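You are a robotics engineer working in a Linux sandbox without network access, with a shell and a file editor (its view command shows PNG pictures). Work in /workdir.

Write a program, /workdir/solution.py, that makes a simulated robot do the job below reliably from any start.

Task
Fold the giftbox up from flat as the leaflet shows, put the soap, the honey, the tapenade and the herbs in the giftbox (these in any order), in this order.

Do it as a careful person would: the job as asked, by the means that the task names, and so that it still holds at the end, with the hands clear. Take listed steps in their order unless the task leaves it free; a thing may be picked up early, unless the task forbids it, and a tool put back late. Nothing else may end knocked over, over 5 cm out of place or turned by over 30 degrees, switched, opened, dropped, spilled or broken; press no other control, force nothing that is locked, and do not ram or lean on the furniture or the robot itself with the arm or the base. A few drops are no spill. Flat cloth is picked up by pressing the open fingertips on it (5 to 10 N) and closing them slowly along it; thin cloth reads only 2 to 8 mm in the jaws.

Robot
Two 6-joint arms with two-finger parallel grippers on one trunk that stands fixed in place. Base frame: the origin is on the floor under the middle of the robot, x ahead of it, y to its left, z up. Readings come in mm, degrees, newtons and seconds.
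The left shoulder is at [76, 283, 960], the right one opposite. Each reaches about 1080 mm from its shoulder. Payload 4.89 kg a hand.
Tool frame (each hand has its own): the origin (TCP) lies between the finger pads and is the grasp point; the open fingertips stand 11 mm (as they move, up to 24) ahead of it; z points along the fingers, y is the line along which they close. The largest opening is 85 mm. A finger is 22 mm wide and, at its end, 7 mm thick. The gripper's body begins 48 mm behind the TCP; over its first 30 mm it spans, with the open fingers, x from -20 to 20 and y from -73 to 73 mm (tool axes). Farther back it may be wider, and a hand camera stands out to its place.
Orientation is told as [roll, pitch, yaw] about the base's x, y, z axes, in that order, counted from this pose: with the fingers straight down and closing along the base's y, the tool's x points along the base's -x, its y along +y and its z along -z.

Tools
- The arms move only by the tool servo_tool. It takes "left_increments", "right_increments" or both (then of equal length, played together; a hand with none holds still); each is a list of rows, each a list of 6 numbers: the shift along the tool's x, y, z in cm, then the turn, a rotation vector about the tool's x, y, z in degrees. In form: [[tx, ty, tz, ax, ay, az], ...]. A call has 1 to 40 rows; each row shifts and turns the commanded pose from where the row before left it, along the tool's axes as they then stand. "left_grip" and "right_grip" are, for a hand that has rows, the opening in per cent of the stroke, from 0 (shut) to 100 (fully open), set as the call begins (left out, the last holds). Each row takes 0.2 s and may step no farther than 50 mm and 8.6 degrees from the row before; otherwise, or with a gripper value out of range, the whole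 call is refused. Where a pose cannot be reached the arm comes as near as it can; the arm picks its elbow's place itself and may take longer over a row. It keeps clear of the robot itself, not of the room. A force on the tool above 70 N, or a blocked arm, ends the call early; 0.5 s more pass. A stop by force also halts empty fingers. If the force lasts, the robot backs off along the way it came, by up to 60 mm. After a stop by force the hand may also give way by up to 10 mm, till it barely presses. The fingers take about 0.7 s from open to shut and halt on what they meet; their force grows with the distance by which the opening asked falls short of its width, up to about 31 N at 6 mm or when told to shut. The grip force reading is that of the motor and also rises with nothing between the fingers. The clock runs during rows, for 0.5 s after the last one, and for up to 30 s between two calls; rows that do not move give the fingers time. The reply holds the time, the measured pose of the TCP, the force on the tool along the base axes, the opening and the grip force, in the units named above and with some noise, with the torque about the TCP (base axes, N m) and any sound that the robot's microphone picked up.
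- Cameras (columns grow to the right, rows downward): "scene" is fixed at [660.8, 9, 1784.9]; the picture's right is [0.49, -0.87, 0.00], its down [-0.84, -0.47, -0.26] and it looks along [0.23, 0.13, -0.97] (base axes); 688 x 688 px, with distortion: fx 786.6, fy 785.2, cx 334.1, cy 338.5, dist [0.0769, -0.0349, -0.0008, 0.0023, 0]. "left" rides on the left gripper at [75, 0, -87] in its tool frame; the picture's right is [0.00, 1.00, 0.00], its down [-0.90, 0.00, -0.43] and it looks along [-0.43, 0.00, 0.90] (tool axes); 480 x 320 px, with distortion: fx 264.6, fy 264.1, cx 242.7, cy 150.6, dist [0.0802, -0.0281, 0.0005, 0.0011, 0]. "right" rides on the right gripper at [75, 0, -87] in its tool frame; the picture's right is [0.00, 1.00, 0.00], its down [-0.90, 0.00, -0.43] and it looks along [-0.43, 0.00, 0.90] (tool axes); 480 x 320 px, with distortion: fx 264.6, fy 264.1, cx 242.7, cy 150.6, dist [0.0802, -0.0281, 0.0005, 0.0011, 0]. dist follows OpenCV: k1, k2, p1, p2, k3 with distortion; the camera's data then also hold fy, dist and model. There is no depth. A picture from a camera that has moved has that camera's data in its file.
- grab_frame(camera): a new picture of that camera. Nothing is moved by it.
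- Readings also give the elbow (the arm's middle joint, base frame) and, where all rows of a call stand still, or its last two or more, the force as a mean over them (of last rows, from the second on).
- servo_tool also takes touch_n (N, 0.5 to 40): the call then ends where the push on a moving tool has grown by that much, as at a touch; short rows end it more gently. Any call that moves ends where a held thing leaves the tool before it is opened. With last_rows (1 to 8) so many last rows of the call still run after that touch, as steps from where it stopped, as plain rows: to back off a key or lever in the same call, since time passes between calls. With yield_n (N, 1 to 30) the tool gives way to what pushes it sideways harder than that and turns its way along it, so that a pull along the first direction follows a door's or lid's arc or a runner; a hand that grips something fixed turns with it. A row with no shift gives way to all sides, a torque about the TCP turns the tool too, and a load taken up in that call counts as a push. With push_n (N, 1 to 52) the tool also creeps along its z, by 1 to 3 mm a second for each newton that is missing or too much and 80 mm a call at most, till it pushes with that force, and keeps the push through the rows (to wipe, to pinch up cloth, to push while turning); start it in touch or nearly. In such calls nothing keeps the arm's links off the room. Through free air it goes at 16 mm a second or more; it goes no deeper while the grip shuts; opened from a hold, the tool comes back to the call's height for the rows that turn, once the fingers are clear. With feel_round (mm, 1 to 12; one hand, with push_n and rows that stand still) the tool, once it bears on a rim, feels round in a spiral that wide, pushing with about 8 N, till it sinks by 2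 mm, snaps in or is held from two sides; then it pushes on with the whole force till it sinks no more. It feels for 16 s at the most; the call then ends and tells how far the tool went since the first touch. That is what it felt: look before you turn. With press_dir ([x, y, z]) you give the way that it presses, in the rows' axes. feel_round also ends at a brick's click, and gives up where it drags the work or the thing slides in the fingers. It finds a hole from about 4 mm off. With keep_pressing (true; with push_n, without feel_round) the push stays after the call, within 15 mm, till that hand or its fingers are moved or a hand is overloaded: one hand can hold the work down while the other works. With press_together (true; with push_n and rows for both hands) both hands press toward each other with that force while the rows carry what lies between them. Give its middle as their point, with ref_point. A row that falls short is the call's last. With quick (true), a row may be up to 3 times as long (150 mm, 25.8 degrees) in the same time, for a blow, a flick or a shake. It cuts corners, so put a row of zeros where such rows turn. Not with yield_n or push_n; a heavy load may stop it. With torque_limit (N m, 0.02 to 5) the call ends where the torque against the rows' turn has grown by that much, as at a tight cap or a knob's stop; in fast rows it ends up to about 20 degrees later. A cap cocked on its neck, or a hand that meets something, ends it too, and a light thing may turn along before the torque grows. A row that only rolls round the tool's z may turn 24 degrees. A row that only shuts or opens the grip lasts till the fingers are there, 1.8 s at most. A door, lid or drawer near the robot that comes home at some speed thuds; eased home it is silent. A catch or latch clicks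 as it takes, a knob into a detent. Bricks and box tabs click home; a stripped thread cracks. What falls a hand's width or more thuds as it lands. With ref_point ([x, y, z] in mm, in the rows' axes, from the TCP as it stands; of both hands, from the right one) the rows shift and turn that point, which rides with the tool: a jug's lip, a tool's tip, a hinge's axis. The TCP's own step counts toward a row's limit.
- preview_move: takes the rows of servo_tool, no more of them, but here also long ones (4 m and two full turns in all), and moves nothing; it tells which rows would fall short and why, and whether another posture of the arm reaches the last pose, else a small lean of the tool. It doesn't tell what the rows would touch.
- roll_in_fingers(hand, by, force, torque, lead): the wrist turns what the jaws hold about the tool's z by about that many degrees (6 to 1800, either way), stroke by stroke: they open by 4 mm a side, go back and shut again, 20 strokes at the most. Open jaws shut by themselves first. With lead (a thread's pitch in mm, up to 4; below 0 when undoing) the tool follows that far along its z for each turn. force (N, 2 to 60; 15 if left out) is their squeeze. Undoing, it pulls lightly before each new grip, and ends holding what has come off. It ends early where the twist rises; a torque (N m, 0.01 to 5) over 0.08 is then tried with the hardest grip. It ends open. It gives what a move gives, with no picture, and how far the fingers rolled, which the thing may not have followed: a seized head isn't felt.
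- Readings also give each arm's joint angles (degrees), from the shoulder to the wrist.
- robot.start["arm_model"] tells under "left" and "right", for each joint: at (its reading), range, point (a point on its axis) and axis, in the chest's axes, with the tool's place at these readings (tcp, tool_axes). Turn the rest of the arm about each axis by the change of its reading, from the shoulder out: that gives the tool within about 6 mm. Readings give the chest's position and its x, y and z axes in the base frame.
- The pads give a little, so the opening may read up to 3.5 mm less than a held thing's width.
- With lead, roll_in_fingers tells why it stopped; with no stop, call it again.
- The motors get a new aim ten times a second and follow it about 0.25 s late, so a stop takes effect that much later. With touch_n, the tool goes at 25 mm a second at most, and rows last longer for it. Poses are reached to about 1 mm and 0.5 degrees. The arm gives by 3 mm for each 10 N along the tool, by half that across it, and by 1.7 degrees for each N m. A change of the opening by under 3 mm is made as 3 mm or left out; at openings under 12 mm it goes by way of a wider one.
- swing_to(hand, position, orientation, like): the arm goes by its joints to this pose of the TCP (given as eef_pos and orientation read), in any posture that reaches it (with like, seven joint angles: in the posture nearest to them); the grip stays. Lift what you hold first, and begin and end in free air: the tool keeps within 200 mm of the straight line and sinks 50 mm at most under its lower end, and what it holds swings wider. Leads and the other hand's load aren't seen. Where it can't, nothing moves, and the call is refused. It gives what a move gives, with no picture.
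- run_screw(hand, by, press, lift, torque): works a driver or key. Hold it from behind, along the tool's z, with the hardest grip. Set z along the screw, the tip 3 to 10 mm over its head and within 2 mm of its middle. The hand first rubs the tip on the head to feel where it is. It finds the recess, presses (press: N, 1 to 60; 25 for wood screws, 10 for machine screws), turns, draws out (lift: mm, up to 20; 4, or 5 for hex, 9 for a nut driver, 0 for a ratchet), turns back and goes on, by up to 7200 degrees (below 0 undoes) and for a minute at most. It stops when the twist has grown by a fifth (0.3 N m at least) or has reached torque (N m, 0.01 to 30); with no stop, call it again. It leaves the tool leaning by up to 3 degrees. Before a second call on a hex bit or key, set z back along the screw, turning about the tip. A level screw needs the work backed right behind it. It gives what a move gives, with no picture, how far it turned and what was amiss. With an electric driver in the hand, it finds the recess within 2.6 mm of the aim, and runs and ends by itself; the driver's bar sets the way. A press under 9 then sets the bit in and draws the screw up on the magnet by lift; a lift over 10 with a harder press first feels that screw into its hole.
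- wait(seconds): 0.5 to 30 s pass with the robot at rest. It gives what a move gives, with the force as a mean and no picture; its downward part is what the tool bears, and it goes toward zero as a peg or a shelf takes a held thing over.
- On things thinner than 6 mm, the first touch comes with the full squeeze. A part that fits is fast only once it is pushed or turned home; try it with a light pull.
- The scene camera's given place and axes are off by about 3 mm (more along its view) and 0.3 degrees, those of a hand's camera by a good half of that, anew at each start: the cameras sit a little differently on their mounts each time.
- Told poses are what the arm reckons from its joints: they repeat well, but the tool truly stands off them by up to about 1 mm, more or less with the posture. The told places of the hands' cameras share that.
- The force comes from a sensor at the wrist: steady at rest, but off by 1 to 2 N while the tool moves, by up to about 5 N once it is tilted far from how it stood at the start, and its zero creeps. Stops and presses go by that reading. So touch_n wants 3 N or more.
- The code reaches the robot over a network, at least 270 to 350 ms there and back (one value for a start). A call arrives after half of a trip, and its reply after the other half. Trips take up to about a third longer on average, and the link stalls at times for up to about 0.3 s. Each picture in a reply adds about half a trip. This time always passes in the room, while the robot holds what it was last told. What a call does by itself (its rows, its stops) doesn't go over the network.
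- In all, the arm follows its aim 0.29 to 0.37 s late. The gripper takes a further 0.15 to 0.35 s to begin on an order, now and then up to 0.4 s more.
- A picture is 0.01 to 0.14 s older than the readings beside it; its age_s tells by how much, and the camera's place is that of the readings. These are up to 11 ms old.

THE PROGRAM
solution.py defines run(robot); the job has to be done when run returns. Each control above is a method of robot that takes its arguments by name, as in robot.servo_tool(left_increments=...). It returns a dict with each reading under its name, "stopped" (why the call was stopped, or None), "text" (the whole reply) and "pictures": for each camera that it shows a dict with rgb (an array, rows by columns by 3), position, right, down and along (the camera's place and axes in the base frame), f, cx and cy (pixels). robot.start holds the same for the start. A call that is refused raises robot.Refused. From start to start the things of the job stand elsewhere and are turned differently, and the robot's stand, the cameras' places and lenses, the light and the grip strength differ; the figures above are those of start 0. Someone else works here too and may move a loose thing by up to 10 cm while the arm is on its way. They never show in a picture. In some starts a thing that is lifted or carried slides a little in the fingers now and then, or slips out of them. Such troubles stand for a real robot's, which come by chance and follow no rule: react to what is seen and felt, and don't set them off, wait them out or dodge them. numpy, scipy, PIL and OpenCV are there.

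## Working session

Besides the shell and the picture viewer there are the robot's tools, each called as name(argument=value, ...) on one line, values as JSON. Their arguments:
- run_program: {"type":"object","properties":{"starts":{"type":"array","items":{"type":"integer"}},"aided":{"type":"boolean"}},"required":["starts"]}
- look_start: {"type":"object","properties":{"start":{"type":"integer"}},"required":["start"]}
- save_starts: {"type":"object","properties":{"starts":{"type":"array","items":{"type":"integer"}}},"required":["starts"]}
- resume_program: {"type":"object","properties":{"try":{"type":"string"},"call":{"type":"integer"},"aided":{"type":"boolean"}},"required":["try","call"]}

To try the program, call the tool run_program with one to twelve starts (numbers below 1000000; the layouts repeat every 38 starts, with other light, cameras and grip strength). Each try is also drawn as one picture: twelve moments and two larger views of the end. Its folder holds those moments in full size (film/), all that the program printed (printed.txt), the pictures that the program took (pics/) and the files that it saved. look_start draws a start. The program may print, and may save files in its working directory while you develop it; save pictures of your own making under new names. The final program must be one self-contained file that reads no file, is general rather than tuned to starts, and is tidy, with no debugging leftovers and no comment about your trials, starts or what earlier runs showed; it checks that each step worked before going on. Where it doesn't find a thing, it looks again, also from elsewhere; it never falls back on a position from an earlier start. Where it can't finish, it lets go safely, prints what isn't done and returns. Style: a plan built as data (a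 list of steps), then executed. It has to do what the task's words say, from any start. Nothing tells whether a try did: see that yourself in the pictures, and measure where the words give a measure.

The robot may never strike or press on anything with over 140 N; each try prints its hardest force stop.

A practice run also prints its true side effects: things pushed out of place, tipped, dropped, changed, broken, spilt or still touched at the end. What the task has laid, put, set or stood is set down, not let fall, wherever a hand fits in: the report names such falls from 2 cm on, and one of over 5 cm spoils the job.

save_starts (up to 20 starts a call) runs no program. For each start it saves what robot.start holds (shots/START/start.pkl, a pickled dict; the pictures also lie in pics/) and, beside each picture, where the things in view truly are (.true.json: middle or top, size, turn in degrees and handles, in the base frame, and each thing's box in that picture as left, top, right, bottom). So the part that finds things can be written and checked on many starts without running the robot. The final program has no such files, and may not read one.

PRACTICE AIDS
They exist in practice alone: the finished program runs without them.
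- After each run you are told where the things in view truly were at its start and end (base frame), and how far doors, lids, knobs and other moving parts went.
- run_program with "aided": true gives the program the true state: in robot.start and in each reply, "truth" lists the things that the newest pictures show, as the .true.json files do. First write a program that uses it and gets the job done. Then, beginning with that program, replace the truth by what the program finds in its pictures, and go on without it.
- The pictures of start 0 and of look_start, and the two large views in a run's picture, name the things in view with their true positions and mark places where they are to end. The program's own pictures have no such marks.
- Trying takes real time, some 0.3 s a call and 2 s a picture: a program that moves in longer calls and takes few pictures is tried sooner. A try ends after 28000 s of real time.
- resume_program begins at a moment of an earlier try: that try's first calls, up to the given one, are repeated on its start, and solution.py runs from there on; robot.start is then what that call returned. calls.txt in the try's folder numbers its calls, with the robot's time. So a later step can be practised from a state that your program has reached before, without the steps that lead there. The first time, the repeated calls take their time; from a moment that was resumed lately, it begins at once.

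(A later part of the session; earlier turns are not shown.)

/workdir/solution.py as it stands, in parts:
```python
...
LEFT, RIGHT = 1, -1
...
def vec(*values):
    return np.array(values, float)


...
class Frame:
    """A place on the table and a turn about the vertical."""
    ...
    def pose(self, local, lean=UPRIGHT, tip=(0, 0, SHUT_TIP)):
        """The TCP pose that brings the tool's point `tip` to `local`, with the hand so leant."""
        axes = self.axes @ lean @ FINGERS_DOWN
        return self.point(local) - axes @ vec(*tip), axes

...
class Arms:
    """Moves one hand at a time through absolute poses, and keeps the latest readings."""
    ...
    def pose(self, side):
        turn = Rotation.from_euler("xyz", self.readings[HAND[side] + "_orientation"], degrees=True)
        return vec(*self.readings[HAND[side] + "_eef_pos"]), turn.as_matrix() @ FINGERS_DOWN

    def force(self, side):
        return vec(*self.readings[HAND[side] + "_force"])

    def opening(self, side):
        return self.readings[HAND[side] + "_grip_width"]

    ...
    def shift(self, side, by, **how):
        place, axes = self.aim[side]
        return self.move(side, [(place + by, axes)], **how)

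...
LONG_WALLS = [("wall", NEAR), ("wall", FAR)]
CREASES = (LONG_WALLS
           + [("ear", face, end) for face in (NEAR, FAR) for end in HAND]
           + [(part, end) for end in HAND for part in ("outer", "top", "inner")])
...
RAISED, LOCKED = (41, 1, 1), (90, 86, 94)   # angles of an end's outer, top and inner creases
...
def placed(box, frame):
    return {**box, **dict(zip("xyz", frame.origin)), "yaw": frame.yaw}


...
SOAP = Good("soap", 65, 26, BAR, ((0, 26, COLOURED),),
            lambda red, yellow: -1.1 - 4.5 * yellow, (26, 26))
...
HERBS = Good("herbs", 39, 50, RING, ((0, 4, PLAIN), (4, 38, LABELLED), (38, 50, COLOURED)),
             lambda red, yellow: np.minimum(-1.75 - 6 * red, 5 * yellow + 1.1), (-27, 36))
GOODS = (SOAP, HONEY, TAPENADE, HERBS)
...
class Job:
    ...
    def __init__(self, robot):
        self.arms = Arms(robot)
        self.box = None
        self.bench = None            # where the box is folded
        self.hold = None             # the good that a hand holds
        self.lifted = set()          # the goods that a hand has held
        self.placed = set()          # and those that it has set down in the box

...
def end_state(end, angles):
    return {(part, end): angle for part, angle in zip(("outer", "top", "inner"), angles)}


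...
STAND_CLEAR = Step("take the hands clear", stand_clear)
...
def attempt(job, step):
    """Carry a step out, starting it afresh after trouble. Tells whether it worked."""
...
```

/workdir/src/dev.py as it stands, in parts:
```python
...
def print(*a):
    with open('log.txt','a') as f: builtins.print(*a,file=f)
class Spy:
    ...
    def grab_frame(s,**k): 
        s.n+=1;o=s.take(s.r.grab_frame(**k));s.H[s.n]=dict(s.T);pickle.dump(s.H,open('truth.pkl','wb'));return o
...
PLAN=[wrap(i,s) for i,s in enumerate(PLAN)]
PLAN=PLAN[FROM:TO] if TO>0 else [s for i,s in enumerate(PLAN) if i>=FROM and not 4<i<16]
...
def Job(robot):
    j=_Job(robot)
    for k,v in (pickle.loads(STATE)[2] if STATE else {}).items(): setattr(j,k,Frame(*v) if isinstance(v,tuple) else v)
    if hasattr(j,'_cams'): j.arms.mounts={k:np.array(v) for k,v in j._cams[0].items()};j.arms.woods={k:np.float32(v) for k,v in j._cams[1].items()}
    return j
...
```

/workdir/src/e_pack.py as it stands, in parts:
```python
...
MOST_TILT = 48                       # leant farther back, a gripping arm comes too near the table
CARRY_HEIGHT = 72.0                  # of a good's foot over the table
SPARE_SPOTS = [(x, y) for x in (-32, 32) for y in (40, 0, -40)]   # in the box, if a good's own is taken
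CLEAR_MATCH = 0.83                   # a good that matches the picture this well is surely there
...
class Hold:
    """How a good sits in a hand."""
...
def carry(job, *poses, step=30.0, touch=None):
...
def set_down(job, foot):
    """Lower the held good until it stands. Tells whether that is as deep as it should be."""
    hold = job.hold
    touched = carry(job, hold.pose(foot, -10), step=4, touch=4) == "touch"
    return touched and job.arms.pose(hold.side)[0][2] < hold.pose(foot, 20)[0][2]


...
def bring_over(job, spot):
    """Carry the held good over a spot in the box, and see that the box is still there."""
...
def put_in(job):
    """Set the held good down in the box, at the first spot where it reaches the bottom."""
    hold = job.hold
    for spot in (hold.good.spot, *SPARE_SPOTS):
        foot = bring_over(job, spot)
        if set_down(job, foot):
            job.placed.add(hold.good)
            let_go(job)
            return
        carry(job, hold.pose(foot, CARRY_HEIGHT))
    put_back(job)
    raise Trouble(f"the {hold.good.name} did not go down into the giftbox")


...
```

View /workdir/my/r5004.png

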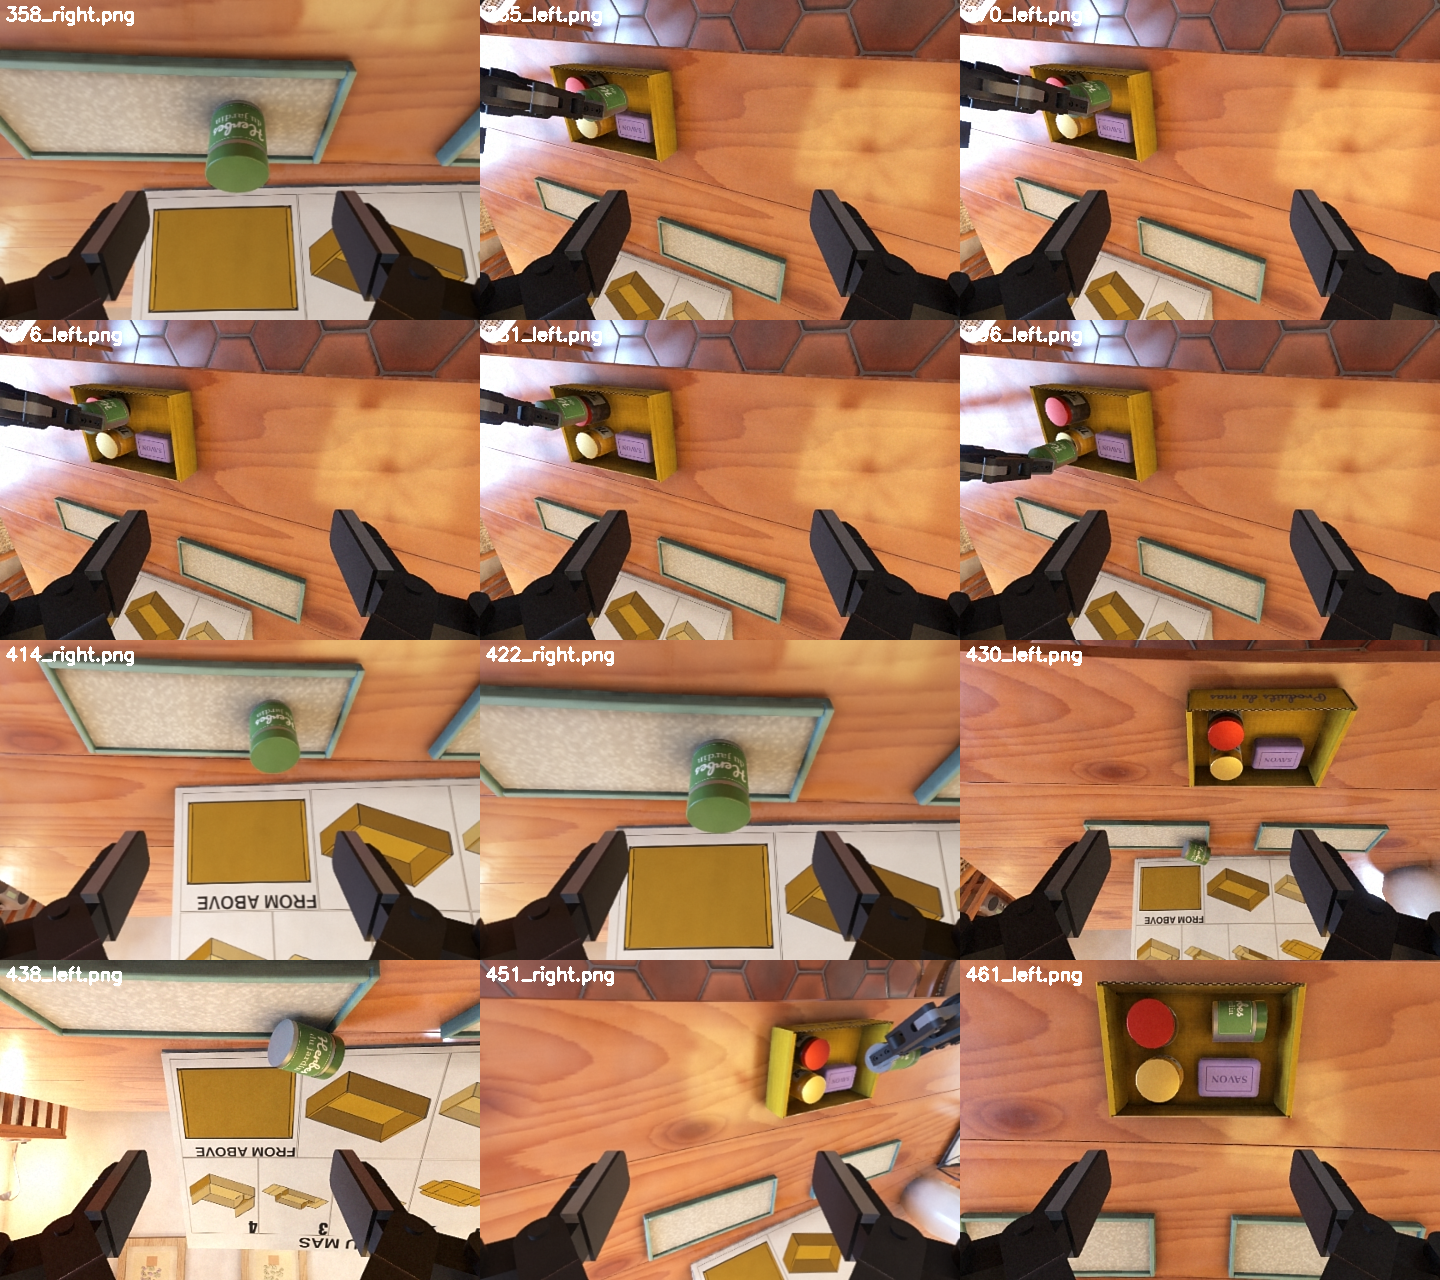

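```bash
cd /workdir; cp solution.py my/final_074.py; cat src/dev.py | head -90; cat src/build.py; for r in 074_start5082 074_start5161 074_start4965; do tail -16 runs/$r/calls.txt | awk '{printf "%s:%s ",$1,$2}'; echo; done
```

```text
# ---- dev wrapper
import builtins,pickle,traceback
np.set_printoptions(precision=1,suppress=True,linewidth=200)
def print(*a):
    with open('log.txt','a') as f: builtins.print(*a,file=f)
class Spy:
    def __init__(s,r): s.r=r;s.start=r.start;s.Refused=r.Refused;s.n=N0;s.T={};s.H={};s.fresh=set();s.t=0;s.take(r.start)
    def take(s,o):
        t=o.get('truth') or []
        if isinstance(t,dict): t=t.get('things',t)
        for x in t: s.T[x['name']]=x;s.fresh.add(x['name'])
        return o
    def grab_frame(s,**k): 
        s.n+=1;o=s.take(s.r.grab_frame(**k));s.H[s.n]=dict(s.T);pickle.dump(s.H,open('truth.pkl','wb'));return o
    def __getattr__(s,n):
        def f(**k): s.n+=1;return getattr(s.r,n)(**k)
        return f
    def servo_tool(s,**k):
        s.n+=1;o=s.r.servo_tool(**k);h='left' if 'left_increments' in k else 'right';g='left' if h=='right' else 'right';s.t=o['t']
        extra=[l for l in o['text'].splitlines() if not l.startswith(('t:','left_','right_','chest','left joints','right joints','stopped in row','stops so far'))]
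        st=(o['stopped'] or '');st='touch' if "row's line" in st else st.replace('; the commanded pose is now the measured one','')
        print(' .%d'%s.n,h[0],vec(*o[h+'_eef_pos']),'F',vec(*o[h+'_force']),'w',o[h+'_grip_width'],'oF',o[g+'_force'][2],st,*(['%s=%.0f'%(short(x['name']),x['now']) for x in sorted(o.get('truth') or [],key=lambda x:x['name']) if x.get('now',0)>45 and 'ear' not in x['name']] if ROLL else []))
        q=np.delete(o[h+'_joint angles'],2);m=np.minimum(q-[-170,-95,2,-66,-170,-175],[170,112,164,273,170,175]-q)
        if m.min()<38: print('  JOINT',s.n,h[0],m.argmin()+1,q[m.argmin()])
        if extra: print('  TEXT',s.n,extra)
        return s.take(o)
def short(n): return ''.join(w[0] for w in n.split()[1:]).upper()
def report(job,tag,box=None):
    b=box or job.box;s=job.arms.robot;out=[tag,frame_of(b).origin,'%.1f'%b['yaw'],' '.join('%s%+d=%.0f'%(n[0][0],n[1],b[n]) for n in CREASES if b[n] and n[0] in('wall','outer'))]
    if 'giftbox' in s.T:
        g=s.T['giftbox'];out+=['ERR',frame_of(b).origin-g['centre']+Z,'%.1f'%(b['yaw']-(g['yaw']%180-90))]
        if not box: out+=[' '.join('%s=%.0f'%(short(n),t['now']) for n,t in sorted(s.T.items()) if abs(t.get('now',0))>3 and n in s.fresh)]
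    s.fresh=set();print(*out)
_ev=edge_evidence;LAST={'e':np.zeros(1),'b':None}
def edge_evidence(p,b): LAST.update(e=_ev(p,b),b=b);return LAST['e']
_survey=survey
def survey(job,side,*a):
    try: _survey(job,side,*a)
    finally: report(job,'  SURVEY%s q%.2f'%(HAND[side][0],LAST['e'].mean()))
_pin=check_pinned
def check_pinned(job,*a):
    try: _pin(job,*a)
    finally: report(job,'  PIN q%.2f'%LAST['e'].mean(),LAST['b'])
ROLL=[]
_roll=roll_end
def roll_end(*a):
    ROLL.append(1)
    try: return _roll(*a)
    finally: ROLL.clear()
def wrap(i,st):
    def act(job,*a):
        s=job.arms.robot;print('STEP',i,st.name,'call',s.n,'t',s.t)
        d={k:((v.origin.tolist(),float(v.yaw)) if isinstance(v,Frame) else v) for k,v in vars(job).items() if k!='arms'}
        d['_cams']=[{k:v.tolist() for k,v in m.items()} for m in (job.arms.mounts,job.arms.woods)];d['hold']=None;d['lifted']=set();d['placed']=set()
        pickle.dump((i,s.n,d),open('state%d.pkl'%s.n,'wb'))
        try:
            st.action(job,*a)
            if 'calib' in st.name: report(job,'  CALIB %s'%np.array2string(job.arms.mounts[HAND[a[0]]],precision=2))
            if i==1: print('  BENCH',job.bench.origin,job.bench.yaw)
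        except Exception as e: print('  TROUBLE',repr(e) if isinstance(e,Trouble) else traceback.format_exc());raise
    return Step(st.name,act,st.arguments,st.needed_later)
_fit_good=fit_good
def fit_good(p,g,n,b):
    l=_fit_good(p,g,n,b);t=SPY[0].T.get(g.name)
    print('  FIT%d'%len(p),g.name,frame_of(l).origin,'yaw %.0f tip %d m %.2f'%(l['yaw'],l['tip'],l['match']),*(['ERR',frame_of(l).origin-(*t['centre'][:2],t['foot_top_z'][0]),t['yaw']%180-90,t['tilt']] if t else []))
    return l
_si=shows_inside
def shows_inside(p,g,b):
    print('  INSIDE',*('%.2f'%_si(p,x,b) for x in GOODS))
    return _si(p,g,b)
_wb=watch_box
def watch_box(job,side):
    try: return _wb(job,side)
    finally: report(job,'  WATCH q%.2f'%LAST['e'].mean(),LAST['b'])
PLAN=[wrap(i,s) for i,s in enumerate(PLAN)]
PLAN=PLAN[FROM:TO] if TO>0 else [s for i,s in enumerate(PLAN) if i>=FROM and not 4<i<16]
SPY=[]
_Job=Job
def Job(robot):
    j=_Job(robot)
    for k,v in (pickle.loads(STATE)[2] if STATE else {}).items(): setattr(j,k,Frame(*v) if isinstance(v,tuple) else v)
    if hasattr(j,'_cams'): j.arms.mounts={k:np.array(v) for k,v in j._cams[0].items()};j.arms.woods={k:np.float32(v) for k,v in j._cams[1].items()}
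    return j
if 'run' in globals(): _run=run
else:
    def _run(robot):
        j=Job(robot)
        try:
            for s in PLAN: s.action(j,*s.arguments)
import sys,glob,pickle,os
# build.py final | dev [try call [to]]   (EXP=file appends an experiment)
src=''.join(open(f).read() for f in sorted(glob.glob('/workdir/src/?_*.py')))
if sys.argv[1]=='dev':
    st,fr,n=None,0,0;to=int(sys.argv[4]) if len(sys.argv)>4 else 99
    if len(sys.argv)>3 and sys.argv[2]!='-':
        st=open('/workdir/runs/%s/state%s.pkl'%(sys.argv[2],sys.argv[3]),'rb').read();fr,n,_=pickle.loads(st)
    src+='\nFROM,TO,N0,STATE=%d,%d,%d,%r\n'%(fr,to,n,st)+open('/workdir/src/dev.py').read()
    if os.environ.get('EXP'): src+=open(os.environ['EXP']).read()
open('/workdir/solution.py','w').write(src)
compile(src,'solution.py','exec')
open('/workdir/my/sol.py','w').write(''.join(open(f).read() for f in sorted(glob.glob('/workdir/src/?_*.py'))))
316:700.2 317:701.8 318:705.0 319:707.1 320:707.4 321:712.6 322:715.3 323:717.4 324:719.4 325:721.4 326:721.7 327:723.9 328:724.2 329:726.4 330:726.7 331:729.9 
323:725.0 324:726.6 325:729.8 326:731.8 327:732.2 328:737.3 329:739.7 330:741.7 331:743.9 332:745.9 333:746.3 334:748.6 335:748.9 336:751.0 337:751.4 338:754.6 
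302:665.5 303:667.1 304:670.2 305:672.2 306:672.5 307:677.7 308:680.2 309:682.2 310:684.1 311:686.1 312:686.4 313:688.5 314:688.8 315:690.9 316:691.2 317:694.5 
```

```bash
cd /workdir; cat > my/probe_5004.py <<'E'

def run(robot):
    arms = Arms.__new__(Arms)
    r = robot.wait(seconds=0.5)
    robot.start.update({k: v for k, v in r.items() if k != "pictures"})
    arms = Arms(robot)
    def truth(tag):
        T = {}
        for cam in ("left", "right"):
            t = robot.grab_frame(camera=cam).get("truth") or []
            if isinstance(t, dict): t = t.get("things", t)
            for x in t: T[x["name"]] = x
        print(tag, "tcp", arms.pose(RIGHT)[0], arms.readings["right_orientation"], "F", arms.force(RIGHT), "w", arms.opening(RIGHT))
        for n in ("herbs", "giftbox", "soap", "tapenade"):
            if n in T: print("   ", n, T[n]["centre"], T[n].get("foot_top_z"), T[n].get("tilt"))
    truth("before")
    print(arms.shift(RIGHT, -82 * Z, step=4, touch=4), arms.readings["stopped"])
    truth("after")
E
cat my/final_074.py my/probe_5004.py > solution.py
python3 - <<'E'
import cv2,numpy as np,glob
a=[cv2.resize(cv2.imread(f)[40:180,0:210],None,fx=3,fy=3,interpolation=cv2.INTER_CUBIC) for f in ['/workdir/runs/074_start5004/pics/365_left.png',sorted(glob.glob('/workdir/runs/074_start5082/pics/*_left.png'))[-1]]]
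cv2.imwrite('/workdir/my/z5004.png',np.hstack(a))
E
```

```text
(no output)
```

resume_program(try="074_start5004", call=316, aided=true)

```text
start 5004: the program ran to its end; ended at 742 s after 6 calls; force stops 0; side effects: gift herbs is still touched; picture: runs/075_start5004/film.png
truly, at the start (base frame, mm): giftbox middle [773.0, 34.0, 766.0], turned 59.0 degrees; soap middle [993.0, 158.0, 786.0], turned -76.0 degrees; giftbox inside top [770.0, 36.0, 767.0], turned 59.0 degrees; honey middle [995.0, 268.0, 796.0], turned -91.0 degrees; tapenade middle [986.0, -192.0, 796.0], turned -91.0 degrees; herbs middle [988.0, -82.0, 798.0], turned -91.0 degrees; giftbox left inner wall middle [690.0, -104.0, 766.0], turned to 0.0 degrees (shut 90.0, open 0.0); giftbox left back ear middle [644.0, -22.0, 766.0], turned to 0.0 degrees (shut 90.0, open 0.0); giftbox left wall top middle [702.0, -84.0, 766.0], turned to 0.0 degrees (shut 90.0, open 0.0); giftbox left outer wall middle [715.0, -63.0, 766.0], turned to 0.0 degrees (shut 90.0, open 0.0); giftbox left front ear middle [783.0, -107.0, 766.0], turned to 0.0 degrees (shut 90.0, open 0.0); giftbox right back ear middle [763.0, 174.0, 766.0], turned to 0.0 degrees (shut 90.0, open 0.0); giftbox back wall middle [702.0, 77.0, 766.0], turned to -0.0 degrees (shut 90.0, open 0.0); giftbox right wall top middle [844.0, 151.0, 766.0], turned to 0.0 degrees (shut 90.0, open 0.0); giftbox right outer wall middle [832.0, 130.0, 766.0], turned to 0.0 degrees (shut 90.0, open 0.0); giftbox right inner wall middle [857.0, 171.0, 766.0], turned to 0.0 degrees (shut 90.0, open 0.0)
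truly, at the end (base frame, mm): giftbox middle [738.0, 48.0, 766.0], turned -90.0 degrees; soap middle [763.0, 78.0, 780.0], turned -91.0 degrees; giftbox inside top [742.0, 48.0, 767.0], turned -90.0 degrees; honey middle [762.0, 6.0, 790.0], turned -91.0 degrees; tapenade middle [710.0, 2.0, 790.0], turned -91.0 degrees; herbs middle [709.0, 83.0, 792.0], turned -93.0 degrees; giftbox front wall middle [677.0, 48.0, 788.0], turned to 90.0 degrees (shut 90.0, open 0.0); giftbox left wall top middle [738.0, 137.0, 810.0], turned to 88.5 degrees (shut 90.0, open 0.0); giftbox left front ear middle [704.0, 137.0, 786.0], turned to 89.5 degrees (shut 90.0, open 0.0); giftbox left inner wall middle [738.0, 134.0, 788.0], turned to 90.6 degrees (shut 90.0, open 0.0); giftbox left outer wall middle [738.0, 139.0, 788.0], turned to 89.4 degrees (shut 90.0, open 0.0); giftbox back wall middle [799.0, 48.0, 788.0], turned to 90.1 degrees (shut 90.0, open 0.0); giftbox right wall top middle [738.0, -41.0, 810.0], turned to 88.5 degrees (shut 90.0, open 0.0); giftbox right inner wall middle [738.0, -38.0, 788.0], turned to 90.6 degrees (shut 90.0, open 0.0); giftbox right outer wall middle [738.0, -43.0, 788.0], turned to 89.4 degrees (shut 90.0, open 0.0); gift tray middle [994.0, 208.0, 771.0], turned -91.0 degrees
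truly, parts that move: giftbox left inner wall turns from 90 (shut) to 0 (open) degrees: 0 at the start, 0 to 103 on the way, 90.6 at the end; giftbox left back ear turns from 90 (shut) to 0 (open) degrees: 0 at the start, -11.2 to 155.5 on the way, 89.5 at the end; giftbox left wall top turns from 90 (shut) to 0 (open) degrees: 0 at the start, 0 to 103.5 on the way, 88.5 at the end; giftbox left outer wall turns from 90 (shut) to 0 (open) degrees: 0 at the start, 0 to 90.1 on the way, 89.4 at the end; giftbox left front ear turns from 90 (shut) to 0 (open) degrees: 0 at the start, -11.1 to 159 on the way, 89.5 at the end; giftbox right back ear turns from 90 (shut) to 0 (open) degrees: 0 at the start, -11.2 to 157.3 on the way, 89.5 at the end; giftbox back wall turns from 90 (shut) to 0 (open) degrees: -0 at the start, -0 to 143.2 on the way, 90.1 at the end; giftbox right wall top turns from 90 (shut) to 0 (open) degrees: 0 at the start, 0 to 103.1 on the way, 88.5 at the end
before tcp [705.1  81.6 884. ] [0.2, -23.8, 0.4] F [ 1.  -0.3 -2. ] w 39.2
    herbs [710.0, 83.0, 840.0] [814.0, 866.0] 2
    giftbox [738.0, 48.0, 766.0] [765.0, 767.0] 0
    soap [763.0, 78.0, 780.0] [767.0, 793.0] 0
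    tapenade [710.0, 2.0, 790.0] [767.0, 813.0] 0
touch stopped in row 15 (right hand): the force on the tool changed by as much as was asked; the commanded pose now lies on the row's line, as far along as the tool got
after tcp [705.2  81.5 836.1] [0.2, -23.9, 0.4] F [ 1.9 -0.1 -0.6] w 39.2
    herbs [709.0, 83.0, 792.0] [767.0, 818.0] 2
    giftbox [738.0, 48.0, 766.0] [765.0, 767.0] 0
    soap [763.0, 78.0, 780.0] [767.0, 793.0] 0
    tapenade [710.0, 2.0, 790.0] [767.0, 813.0] 0
```

```bash
cd /workdir; cp my/final_074.py solution.py
```

```text
(no output)
```

View /workdir/my/z5004.png

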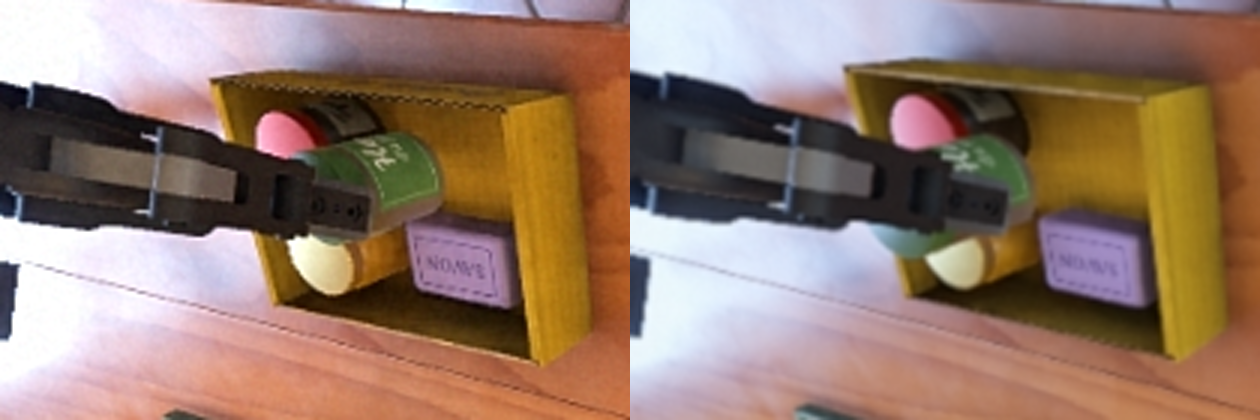

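```bash
cd /workdir/src; cat ed.py; python3 - <<'E'
def rep(f,a,b):
    s=open(f).read(); assert s.count(a)==1,(f,a,s.count(a)); open(f,'w').write(s.replace(a,b))
import glob
job=[f for f in glob.glob('?_*.py') if 'self.placed = set()' in open(f).read()][0]
rep(job,"self.placed = set()          # and those that it has set down in the box","self.placed = {}             # and the spots of those that it has set down in the box")
rep('e_pack.py',"CARRY_HEIGHT = 72.0                  # of a good's foot over the table\n",
"CARRY_HEIGHT = 78.0                  # of a good's foot over the table\nMOST_SLIDE = 32.0                    # a good that slides down farther than this leaves the fingers\n")
rep('e_pack.py','''    """Lower the held good until it stands. Tells whether that is as deep as it should be."""
    hold = job.hold
    touched = carry(job, hold.pose(foot, -10), step=4, touch=4) == "touch"
    return touched and job.arms.pose(hold.side)[0][2] < hold.pose(foot, 20)[0][2]
''','''    """Lower the held good until it stands. Tells how much higher than planned the hand has stopped."""
    hold = job.hold
    touched = carry(job, hold.pose(foot, -10), step=4, touch=4) == "touch"
    return job.arms.pose(hold.side)[0][2] - hold.pose(foot)[0][2] if touched else np.inf
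''')
rep('e_pack.py','''    """Set the held good down in the box, at the first spot where it reaches the bottom."""
    hold = job.hold
    for spot in (hold.good.spot, *SPARE_SPOTS):
        foot = bring_over(job, spot)
        if set_down(job, foot):
            job.placed.add(hold.good)
''','''    """Set the held good down in the box, at the first spot where it reaches the bottom.

    A good that has slid down in the fingers stands early, but so does one that meets the flat soap.
    """
    hold = job.hold
    for spot in (hold.good.spot, *SPARE_SPOTS):
        foot = bring_over(job, spot)
        off_soap = hold.good is SOAP or any(abs(vec(*spot) - job.placed.get(SOAP, spot)) > (45, 58))
        if set_down(job, foot) < (MOST_SLIDE if off_soap else SOAP.height - 6):
            job.placed[hold.good] = spot
''')
rep('dev.py',"d['placed']=set()","d['placed']={}")
E
python3 build.py final; cp ../solution.py ../my/final_076.py; diff ../my/final_074.py ../solution.py
cat > ../my/probe2.py <<'E'

def run(robot):
    job = Job(robot)
    box = dict.fromkeys(CREASES, 87.0)
    box.update({**end_state(LEFT, LOCKED), **end_state(RIGHT, LOCKED), **dict.fromkeys(LONG_WALLS, 88.0)})
    job.box = placed(box, Frame((738, 48, 765), 0)); job.bench = Frame((678, 48, 765), 0)
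    job.hold = Hold(HERBS, Frame((988, -82, 773), 0), RIGHT, 24, 34, 39, 39)
    job.arms.grips[RIGHT] = 0
    job.lifted = set(GOODS); job.placed = {g: g.spot for g in GOODS[:3]}
    print(attempt(job, PLAN[-1]), attempt(job, STAND_CLEAR), {g.name: s for g, s in job.placed.items()})
E
cat ../my/final_076.py ../my/probe2.py > ../solution.py
```

```text
def sub(f,a,b,new):
    s=open(f).read();i=s.index(a);j=s.index(b,i+1) if b else len(s);open(f,'w').write(s[:i]+new+s[j:])
def rep(f,a,b):
    s=open(f).read();assert a in s,a;open(f,'w').write(s.replace(a,b))
676c676
<         self.placed = set()          # and those that it has set down in the box
---
>         self.placed = {}             # and the spots of those that it has set down in the box
1111c1111,1112
< CARRY_HEIGHT = 72.0                  # of a good's foot over the table
---
> CARRY_HEIGHT = 78.0                  # of a good's foot over the table
> MOST_SLIDE = 32.0                    # a good that slides down farther than this leaves the fingers
1257c1258
<     """Lower the held good until it stands. Tells whether that is as deep as it should be."""
---
>     """Lower the held good until it stands. Tells how much higher than planned the hand has stopped."""
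1260c1261
<     return touched and job.arms.pose(hold.side)[0][2] < hold.pose(foot, 20)[0][2]
---
>     return job.arms.pose(hold.side)[0][2] - hold.pose(foot)[0][2] if touched else np.inf
1288c1289,1292
<     """Set the held good down in the box, at the first spot where it reaches the bottom."""
---
>     """Set the held good down in the box, at the first spot where it reaches the bottom.
> 
>     A good that has slid down in the fingers stands early, but so does one that meets the flat soap.
>     """
1292,1293c1296,1298
<         if set_down(job, foot):
<             job.placed.add(hold.good)
---
>         off_soap = hold.good is SOAP or any(abs(vec(*spot) - job.placed.get(SOAP, spot)) > (45, 58))
>         if set_down(job, foot) < (MOST_SLIDE if off_soap else SOAP.height - 6):
>             job.placed[hold.good] = spot
```

resume_program(try="074_start5004", call=316)

```text
start 5004: the program ran to its end; ended at 759 s after 14 calls; force stops 0; side effects: none; picture: runs/076_start5004/film.png
truly, at the start (base frame, mm): giftbox middle [773.0, 34.0, 766.0], turned 59.0 degrees; soap middle [993.0, 158.0, 786.0], turned -76.0 degrees; giftbox inside top [770.0, 36.0, 767.0], turned 59.0 degrees; honey middle [995.0, 268.0, 796.0], turned -91.0 degrees; tapenade middle [986.0, -192.0, 796.0], turned -91.0 degrees; herbs middle [988.0, -82.0, 798.0], turned -91.0 degrees; giftbox left inner wall middle [690.0, -104.0, 766.0], turned to 0.0 degrees (shut 90.0, open 0.0); giftbox left back ear middle [644.0, -22.0, 766.0], turned to 0.0 degrees (shut 90.0, open 0.0); giftbox left wall top middle [702.0, -84.0, 766.0], turned to 0.0 degrees (shut 90.0, open 0.0); giftbox left outer wall middle [715.0, -63.0, 766.0], turned to 0.0 degrees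 (shut 90.0, open 0.0); giftbox left front ear middle [783.0, -107.0, 766.0], turned to 0.0 degrees (shut 90.0, open 0.0); giftbox right back ear middle [763.0, 174.0, 766.0], turned to 0.0 degrees (shut 90.0, open 0.0); giftbox back wall middle [702.0, 77.0, 766.0], turned to -0.0 degrees (shut 90.0, open 0.0); giftbox right wall top middle [844.0, 151.0, 766.0], turned to 0.0 degrees (shut 90.0, open 0.0); giftbox right outer wall middle [832.0, 130.0, 766.0], turned to 0.0 degrees (shut 90.0, open 0.0); giftbox right inner wall middle [857.0, 171.0, 766.0], turned to 0.0 degrees (shut 90.0, open 0.0)
truly, at the end (base frame, mm): giftbox middle [738.0, 48.0, 766.0], turned -90.0 degrees; soap middle [763.0, 78.0, 780.0], turned -91.0 degrees; giftbox inside top [742.0, 48.0, 767.0], turned -90.0 degrees; honey middle [762.0, 6.0, 790.0], turned -91.0 degrees; tapenade middle [710.0, 2.0, 790.0], turned -91.0 degrees; herbs middle [711.0, 85.0, 792.0], turned -94.0 degrees; giftbox right wall top middle [738.0, -41.0, 810.0], turned to 88.5 degrees (shut 90.0, open 0.0); giftbox left wall top middle [738.0, 137.0, 810.0], turned to 88.5 degrees (shut 90.0, open 0.0); giftbox right outer wall middle [738.0, -43.0, 788.0], turned to 89.4 degrees (shut 90.0, open 0.0); giftbox left outer wall middle [738.0, 139.0, 788.0], turned to 89.4 degrees (shut 90.0, open 0.0); giftbox right inner wall middle [738.0, -38.0, 788.0], turned to 90.6 degrees (shut 90.0, open 0.0); giftbox left inner wall middle [738.0, 134.0, 788.0], turned to 90.6 degrees (shut 90.0, open 0.0); giftbox front wall middle [677.0, 48.0, 788.0], turned to 90.0 degrees (shut 90.0, open 0.0)
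truly, parts that move: giftbox left inner wall turns from 90 (shut) to 0 (open) degrees: 0 at the start, 0 to 90.6 on the way, 90.6 at the end; giftbox left back ear turns from 90 (shut) to 0 (open) degrees: 0 at the start, 0 to 0 on the way, 0 at the end; giftbox left wall top turns from 90 (shut) to 0 (open) degrees: 0 at the start, 0 to 88.5 on the way, 88.5 at the end; giftbox left outer wall turns from 90 (shut) to 0 (open) degrees: 0 at the start, 0 to 89.4 on the way, 89.4 at the end; giftbox left front ear turns from 90 (shut) to 0 (open) degrees: 0 at the start, 0 to 89.5 on the way, 89.5 at the end; giftbox right back ear turns from 90 (shut) to 0 (open) degrees: 0 at the start, 0 to 0 on the way, 0 at the end; giftbox back wall turns from 90 (shut) to 0 (open) degrees: -0 at the start, -0 to 90.1 on the way, 90.1 at the end; giftbox right wall top turns from 90 (shut) to 0 (open) degrees: 0 at the start, 0 to 88.5 on the way, 88.5 at the end
True True {'soap': (26, 26), 'honey': (26, -44), 'tapenade': (-27, -44), 'herbs': (-27, 36)}
```

```bash
cd /workdir/src; python3 build.py final; cmp ../solution.py ../my/final_076.py && echo final; cd ../my; python3 -W ignore i4.py 2>/dev/null | sed -n 6,7p
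```

```text
final
undefined set()
1412 lines; longest 117
```

run_program(starts=[7632,7672,7711,7750,7789,7790,7830,7869,7908,7948,7989,8037])

```text
start 7632: the program ran to its end; ended at 733 s after 331 calls; force stops 0; side effects: none; picture: runs/077_start7632/film.png
truly, at the start (base frame, mm): giftbox middle [720.0, 76.0, 766.0], turned -95.0 degrees; soap middle [949.0, 207.0, 786.0], turned -73.0 degrees; giftbox inside top [724.0, 76.0, 767.0], turned -95.0 degrees; honey middle [945.0, 317.0, 796.0], turned -88.0 degrees; tapenade middle [950.0, -173.0, 796.0], turned -81.0 degrees; herbs middle [933.0, -64.0, 798.0], turned -81.0 degrees; giftbox left front ear middle [649.0, 198.0, 766.0], turned to 0.0 degrees (shut 90.0, open 0.0); giftbox right front ear middle [628.0, -31.0, 766.0], turned to 0.0 degrees (shut 90.0, open 0.0); giftbox left inner wall middle [735.0, 237.0, 766.0], turned to 0.0 degrees (shut 90.0, open 0.0); giftbox right inner wall middle [705.0, -84.0, 766.0], turned to 0.0 degrees (shut 90.0, open 0.0); giftbox left wall top middle [733.0, 213.0, 766.0], turned to 0.0 degrees (shut 90.0, open 0.0); giftbox right wall top middle [707.0, -61.0, 766.0], turned to 0.0 degrees (shut 90.0, open 0.0); giftbox left outer wall middle [730.0, 189.0, 766.0], turned to 0.0 degrees (shut 90.0, open 0.0); giftbox right outer wall middle [709.0, -36.0, 766.0], turned to 0.0 degrees (shut 90.0, open 0.0); giftbox front wall middle [637.0, 84.0, 766.0], turned to 0.0 degrees (shut 90.0, open 0.0); giftbox left back ear middle [812.0, 183.0, 766.0], turned to 0.0 degrees (shut 90.0, open 0.0)
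truly, at the end (base frame, mm): giftbox middle [689.0, 48.0, 766.0], turned 89.0 degrees; soap middle [716.0, 74.0, 780.0], turned -91.0 degrees; giftbox inside top [685.0, 48.0, 767.0], turned 89.0 degrees; honey middle [715.0, 2.0, 790.0], turned -89.0 degrees; tapenade middle [660.0, 5.0, 790.0], turned -82.0 degrees; herbs middle [661.0, 83.0, 792.0], turned -82.0 degrees; giftbox left wall top middle [687.0, -41.0, 810.0], turned to 88.6 degrees (shut 90.0, open 0.0); giftbox right wall top middle [692.0, 137.0, 810.0], turned to 88.5 degrees (shut 90.0, open 0.0); giftbox left outer wall middle [687.0, -43.0, 788.0], turned to 89.4 degrees (shut 90.0, open 0.0); giftbox left inner wall middle [687.0, -38.0, 788.0], turned to 90.5 degrees (shut 90.0, open 0.0); giftbox right outer wall middle [692.0, 139.0, 788.0], turned to 89.4 degrees (shut 90.0, open 0.0); giftbox right inner wall middle [691.0, 134.0, 788.0], turned to 90.6 degrees (shut 90.0, open 0.0); giftbox back wall middle [628.0, 50.0, 788.0], turned to 89.8 degrees (shut 90.0, open 0.0); giftbox front wall middle [750.0, 47.0, 788.0], turned to 89.8 degrees (shut 90.0, open 0.0)
truly, parts that move: giftbox left front ear turns from 90 (shut) to 0 (open) degrees: 0 at the start, -7.6 to 156.7 on the way, 89.5 at the end; giftbox right front ear turns from 90 (shut) to 0 (open) degrees: 0 at the start, -7.6 to 155.5 on the way, 89.5 at the end; giftbox left inner wall turns from 90 (shut) to 0 (open) degrees: 0 at the start, 0 to 97.5 on the way, 90.5 at the end; giftbox right inner wall turns from 90 (shut) to 0 (open) degrees: 0 at the start, 0 to 106.9 on the way, 90.6 at the end; giftbox left wall top turns from 90 (shut) to 0 (open) degrees: 0 at the start, 0 to 104 on the way, 88.6 at the end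; giftbox right wall top turns from 90 (shut) to 0 (open) degrees: 0 at the start, 0 to 103 on the way, 88.5 at the end; giftbox left outer wall turns from 90 (shut) to 0 (open) degrees: 0 at the start, 0 to 90.6 on the way, 89.4 at the end; giftbox right outer wall turns from 90 (shut) to 0 (open) degrees: 0 at the start, 0 to 90.1 on the way, 89.4 at the end
The job is done.

start 7672: the program ran to its end; ended at 797 s after 357 calls; force stops 0; side effects: none; picture: runs/077_start7672/film.png
truly, at the start (base frame, mm): giftbox middle [753.0, 46.0, 766.0], turned -109.0 degrees; soap middle [945.0, 157.0, 786.0], turned -77.0 degrees; giftbox inside top [757.0, 45.0, 767.0], turned -109.0 degrees; honey middle [949.0, 267.0, 796.0], turned -92.0 degrees; tapenade middle [951.0, -189.0, 796.0], turned -101.0 degrees; herbs middle [972.0, -81.0, 798.0], turned -101.0 degrees; giftbox left front ear middle [713.0, 181.0, 766.0], turned to 0.0 degrees (shut 90.0, open 0.0); giftbox front wall middle [675.0, 73.0, 766.0], turned to 0.0 degrees (shut 90.0, open 0.0); giftbox right front ear middle [639.0, -37.0, 766.0], turned to 0.0 degrees (shut 90.0, open 0.0); giftbox right inner wall middle [702.0, -107.0, 766.0], turned to 0.0 degrees (shut 90.0, open 0.0); giftbox right wall top middle [709.0, -84.0, 766.0], turned to 0.0 degrees (shut 90.0, open 0.0); giftbox right outer wall middle [717.0, -61.0, 766.0], turned to 0.0 degrees (shut 90.0, open 0.0); giftbox left outer wall middle [790.0, 153.0, 766.0], turned to 0.0 degrees (shut 90.0, open 0.0); giftbox left wall top middle [797.0, 176.0, 766.0], turned to 0.0 degrees (shut 90.0, open 0.0); giftbox left inner wall middle [805.0, 199.0, 766.0], turned to 0.0 degrees (shut 90.0, open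 0.0); giftbox right back ear middle [794.0, -89.0, 766.0], turned to 0.0 degrees (shut 90.0, open 0.0)
truly, at the end (base frame, mm): giftbox middle [742.0, 47.0, 766.0], turned 89.0 degrees; soap middle [769.0, 73.0, 780.0], turned -91.0 degrees; giftbox inside top [738.0, 47.0, 767.0], turned 89.0 degrees; honey middle [766.0, 3.0, 790.0], turned -93.0 degrees; tapenade middle [713.0, 3.0, 790.0], turned -102.0 degrees; herbs middle [716.0, 83.0, 792.0], turned -102.0 degrees; giftbox left wall top middle [740.0, -42.0, 810.0], turned to 88.6 degrees (shut 90.0, open 0.0); giftbox right wall top middle [744.0, 136.0, 810.0], turned to 88.5 degrees (shut 90.0, open 0.0); giftbox left outer wall middle [739.0, -44.0, 788.0], turned to 89.4 degrees (shut 90.0, open 0.0); giftbox left inner wall middle [740.0, -39.0, 788.0], turned to 90.5 degrees (shut 90.0, open 0.0); giftbox right outer wall middle [744.0, 138.0, 788.0], turned to 89.4 degrees (shut 90.0, open 0.0); giftbox right inner wall middle [744.0, 133.0, 788.0], turned to 90.6 degrees (shut 90.0, open 0.0); giftbox back wall middle [681.0, 49.0, 788.0], turned to 90.1 degrees (shut 90.0, open 0.0)
truly, parts that move: giftbox left front ear turns from 90 (shut) to 0 (open) degrees: 0 at the start, -16.6 to 162.2 on the way, 89.5 at the end; giftbox front wall turns from 90 (shut) to 0 (open) degrees: 0 at the start, 0 to 145.5 on the way, 90.1 at the end; giftbox right front ear turns from 90 (shut) to 0 (open) degrees: 0 at the start, -16.6 to 157 on the way, 89.5 at the end; giftbox right inner wall turns from 90 (shut) to 0 (open) degrees: 0 at the start, 0 to 106.2 on the way, 90.6 at the end; giftbox right wall top turns from 90 (shut) to 0 (open) degrees: 0 at the start, 0 to 103.5 on the way, 88.5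 at the end; giftbox right outer wall turns from 90 (shut) to 0 (open) degrees: 0 at the start, 0 to 90.4 on the way, 89.4 at the end; giftbox left outer wall turns from 90 (shut) to 0 (open) degrees: 0 at the start, 0 to 90.5 on the way, 89.4 at the end; giftbox left wall top turns from 90 (shut) to 0 (open) degrees: 0 at the start, 0 to 101.4 on the way, 88.6 at the end
The job is done.

start 7711: the program ran to its end; ended at 722 s after 336 calls; force stops 0; side effects: none; picture: runs/077_start7711/film.png
truly, at the start (base frame, mm): giftbox middle [780.0, 220.0, 766.0], turned -101.0 degrees; soap middle [960.0, 257.0, 786.0], turned -66.0 degrees; giftbox inside top [784.0, 219.0, 767.0], turned -101.0 degrees; honey middle [943.0, 366.0, 796.0], turned -81.0 degrees; tapenade middle [979.0, -93.0, 796.0], turned -92.0 degrees; herbs middle [983.0, 17.0, 798.0], turned -92.0 degrees; giftbox left front ear middle [722.0, 348.0, 766.0], turned to 0.0 degrees (shut 90.0, open 0.0); giftbox front wall middle [698.0, 235.0, 766.0], turned to 0.0 degrees (shut 90.0, open 0.0); giftbox left wall top middle [806.0, 354.0, 766.0], turned to 0.0 degrees (shut 90.0, open 0.0); giftbox left outer wall middle [801.0, 331.0, 766.0], turned to 0.0 degrees (shut 90.0, open 0.0); giftbox left inner wall middle [810.0, 378.0, 766.0], turned to 0.0 degrees (shut 90.0, open 0.0); giftbox right inner wall middle [750.0, 61.0, 766.0], turned to 0.0 degrees (shut 90.0, open 0.0); giftbox right front ear middle [678.0, 122.0, 766.0], turned to 0.0 degrees (shut 90.0, open 0.0); giftbox right wall top middle [754.0, 85.0, 766.0], turned to 0.0 degrees (shut 90.0, open 0.0); giftbox right outer wall middle [759.0, 109.0, 766.0], turned to 0.0 degrees (shut 90.0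, open 0.0); giftbox left back ear middle [882.0, 317.0, 766.0], turned to 0.0 degrees (shut 90.0, open 0.0)
truly, at the end (base frame, mm): giftbox middle [739.0, 48.0, 766.0], turned 89.0 degrees; soap middle [763.0, 75.0, 780.0], turned -90.0 degrees; giftbox inside top [735.0, 48.0, 767.0], turned 89.0 degrees; honey middle [764.0, 4.0, 790.0], turned -81.0 degrees; tapenade middle [711.0, 3.0, 790.0], turned -92.0 degrees; herbs middle [709.0, 86.0, 792.0], turned -92.0 degrees; giftbox left wall top middle [738.0, -41.0, 810.0], turned to 88.7 degrees (shut 90.0, open 0.0); giftbox left back ear middle [703.0, -40.0, 786.0], turned to 89.5 degrees (shut 90.0, open 0.0); giftbox right wall top middle [740.0, 137.0, 810.0], turned to 88.5 degrees (shut 90.0, open 0.0); giftbox left outer wall middle [738.0, -43.0, 788.0], turned to 89.4 degrees (shut 90.0, open 0.0); giftbox left inner wall middle [738.0, -38.0, 788.0], turned to 90.4 degrees (shut 90.0, open 0.0); giftbox right outer wall middle [740.0, 139.0, 788.0], turned to 89.4 degrees (shut 90.0, open 0.0); giftbox right inner wall middle [740.0, 134.0, 788.0], turned to 90.6 degrees (shut 90.0, open 0.0); giftbox left front ear middle [772.0, -41.0, 786.0], turned to 89.5 degrees (shut 90.0, open 0.0); giftbox back wall middle [678.0, 49.0, 788.0], turned to 90.4 degrees (shut 90.0, open 0.0); gift tray middle [952.0, 307.0, 771.0], turned -81.0 degrees
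truly, parts that move: giftbox left front ear turns from 90 (shut) to 0 (open) degrees: 0 at the start, -8.8 to 158.7 on the way, 89.5 at the end; giftbox front wall turns from 90 (shut) to 0 (open) degrees: 0 at the start, 0 to 142 on the way, 90 at the end; giftbox left wall top turns from 90 (shut) to 0 (open) degrees: 0 at the start, 0 to 103 on the way, 88.7 at the end; giftbox left outer wall turns from 90 (shut) to 0 (open) degrees: 0 at the start, 0 to 90.5 on the way, 89.4 at the end; giftbox left inner wall turns from 90 (shut) to 0 (open) degrees: 0 at the start, 0 to 106.4 on the way, 90.4 at the end; giftbox right inner wall turns from 90 (shut) to 0 (open) degrees: 0 at the start, 0 to 106 on the way, 90.6 at the end; giftbox right front ear turns from 90 (shut) to 0 (open) degrees: 0 at the start, -8.8 to 155.2 on the way, 89.5 at the end; giftbox right wall top turns from 90 (shut) to 0 (open) degrees: 0 at the start, 0 to 103.4 on the way, 88.5 at the end
The job is done.

start 7750: the program ran to its end; ended at 751 s after 332 calls; force stops 0; side effects: none; picture: runs/077_start7750/film.png
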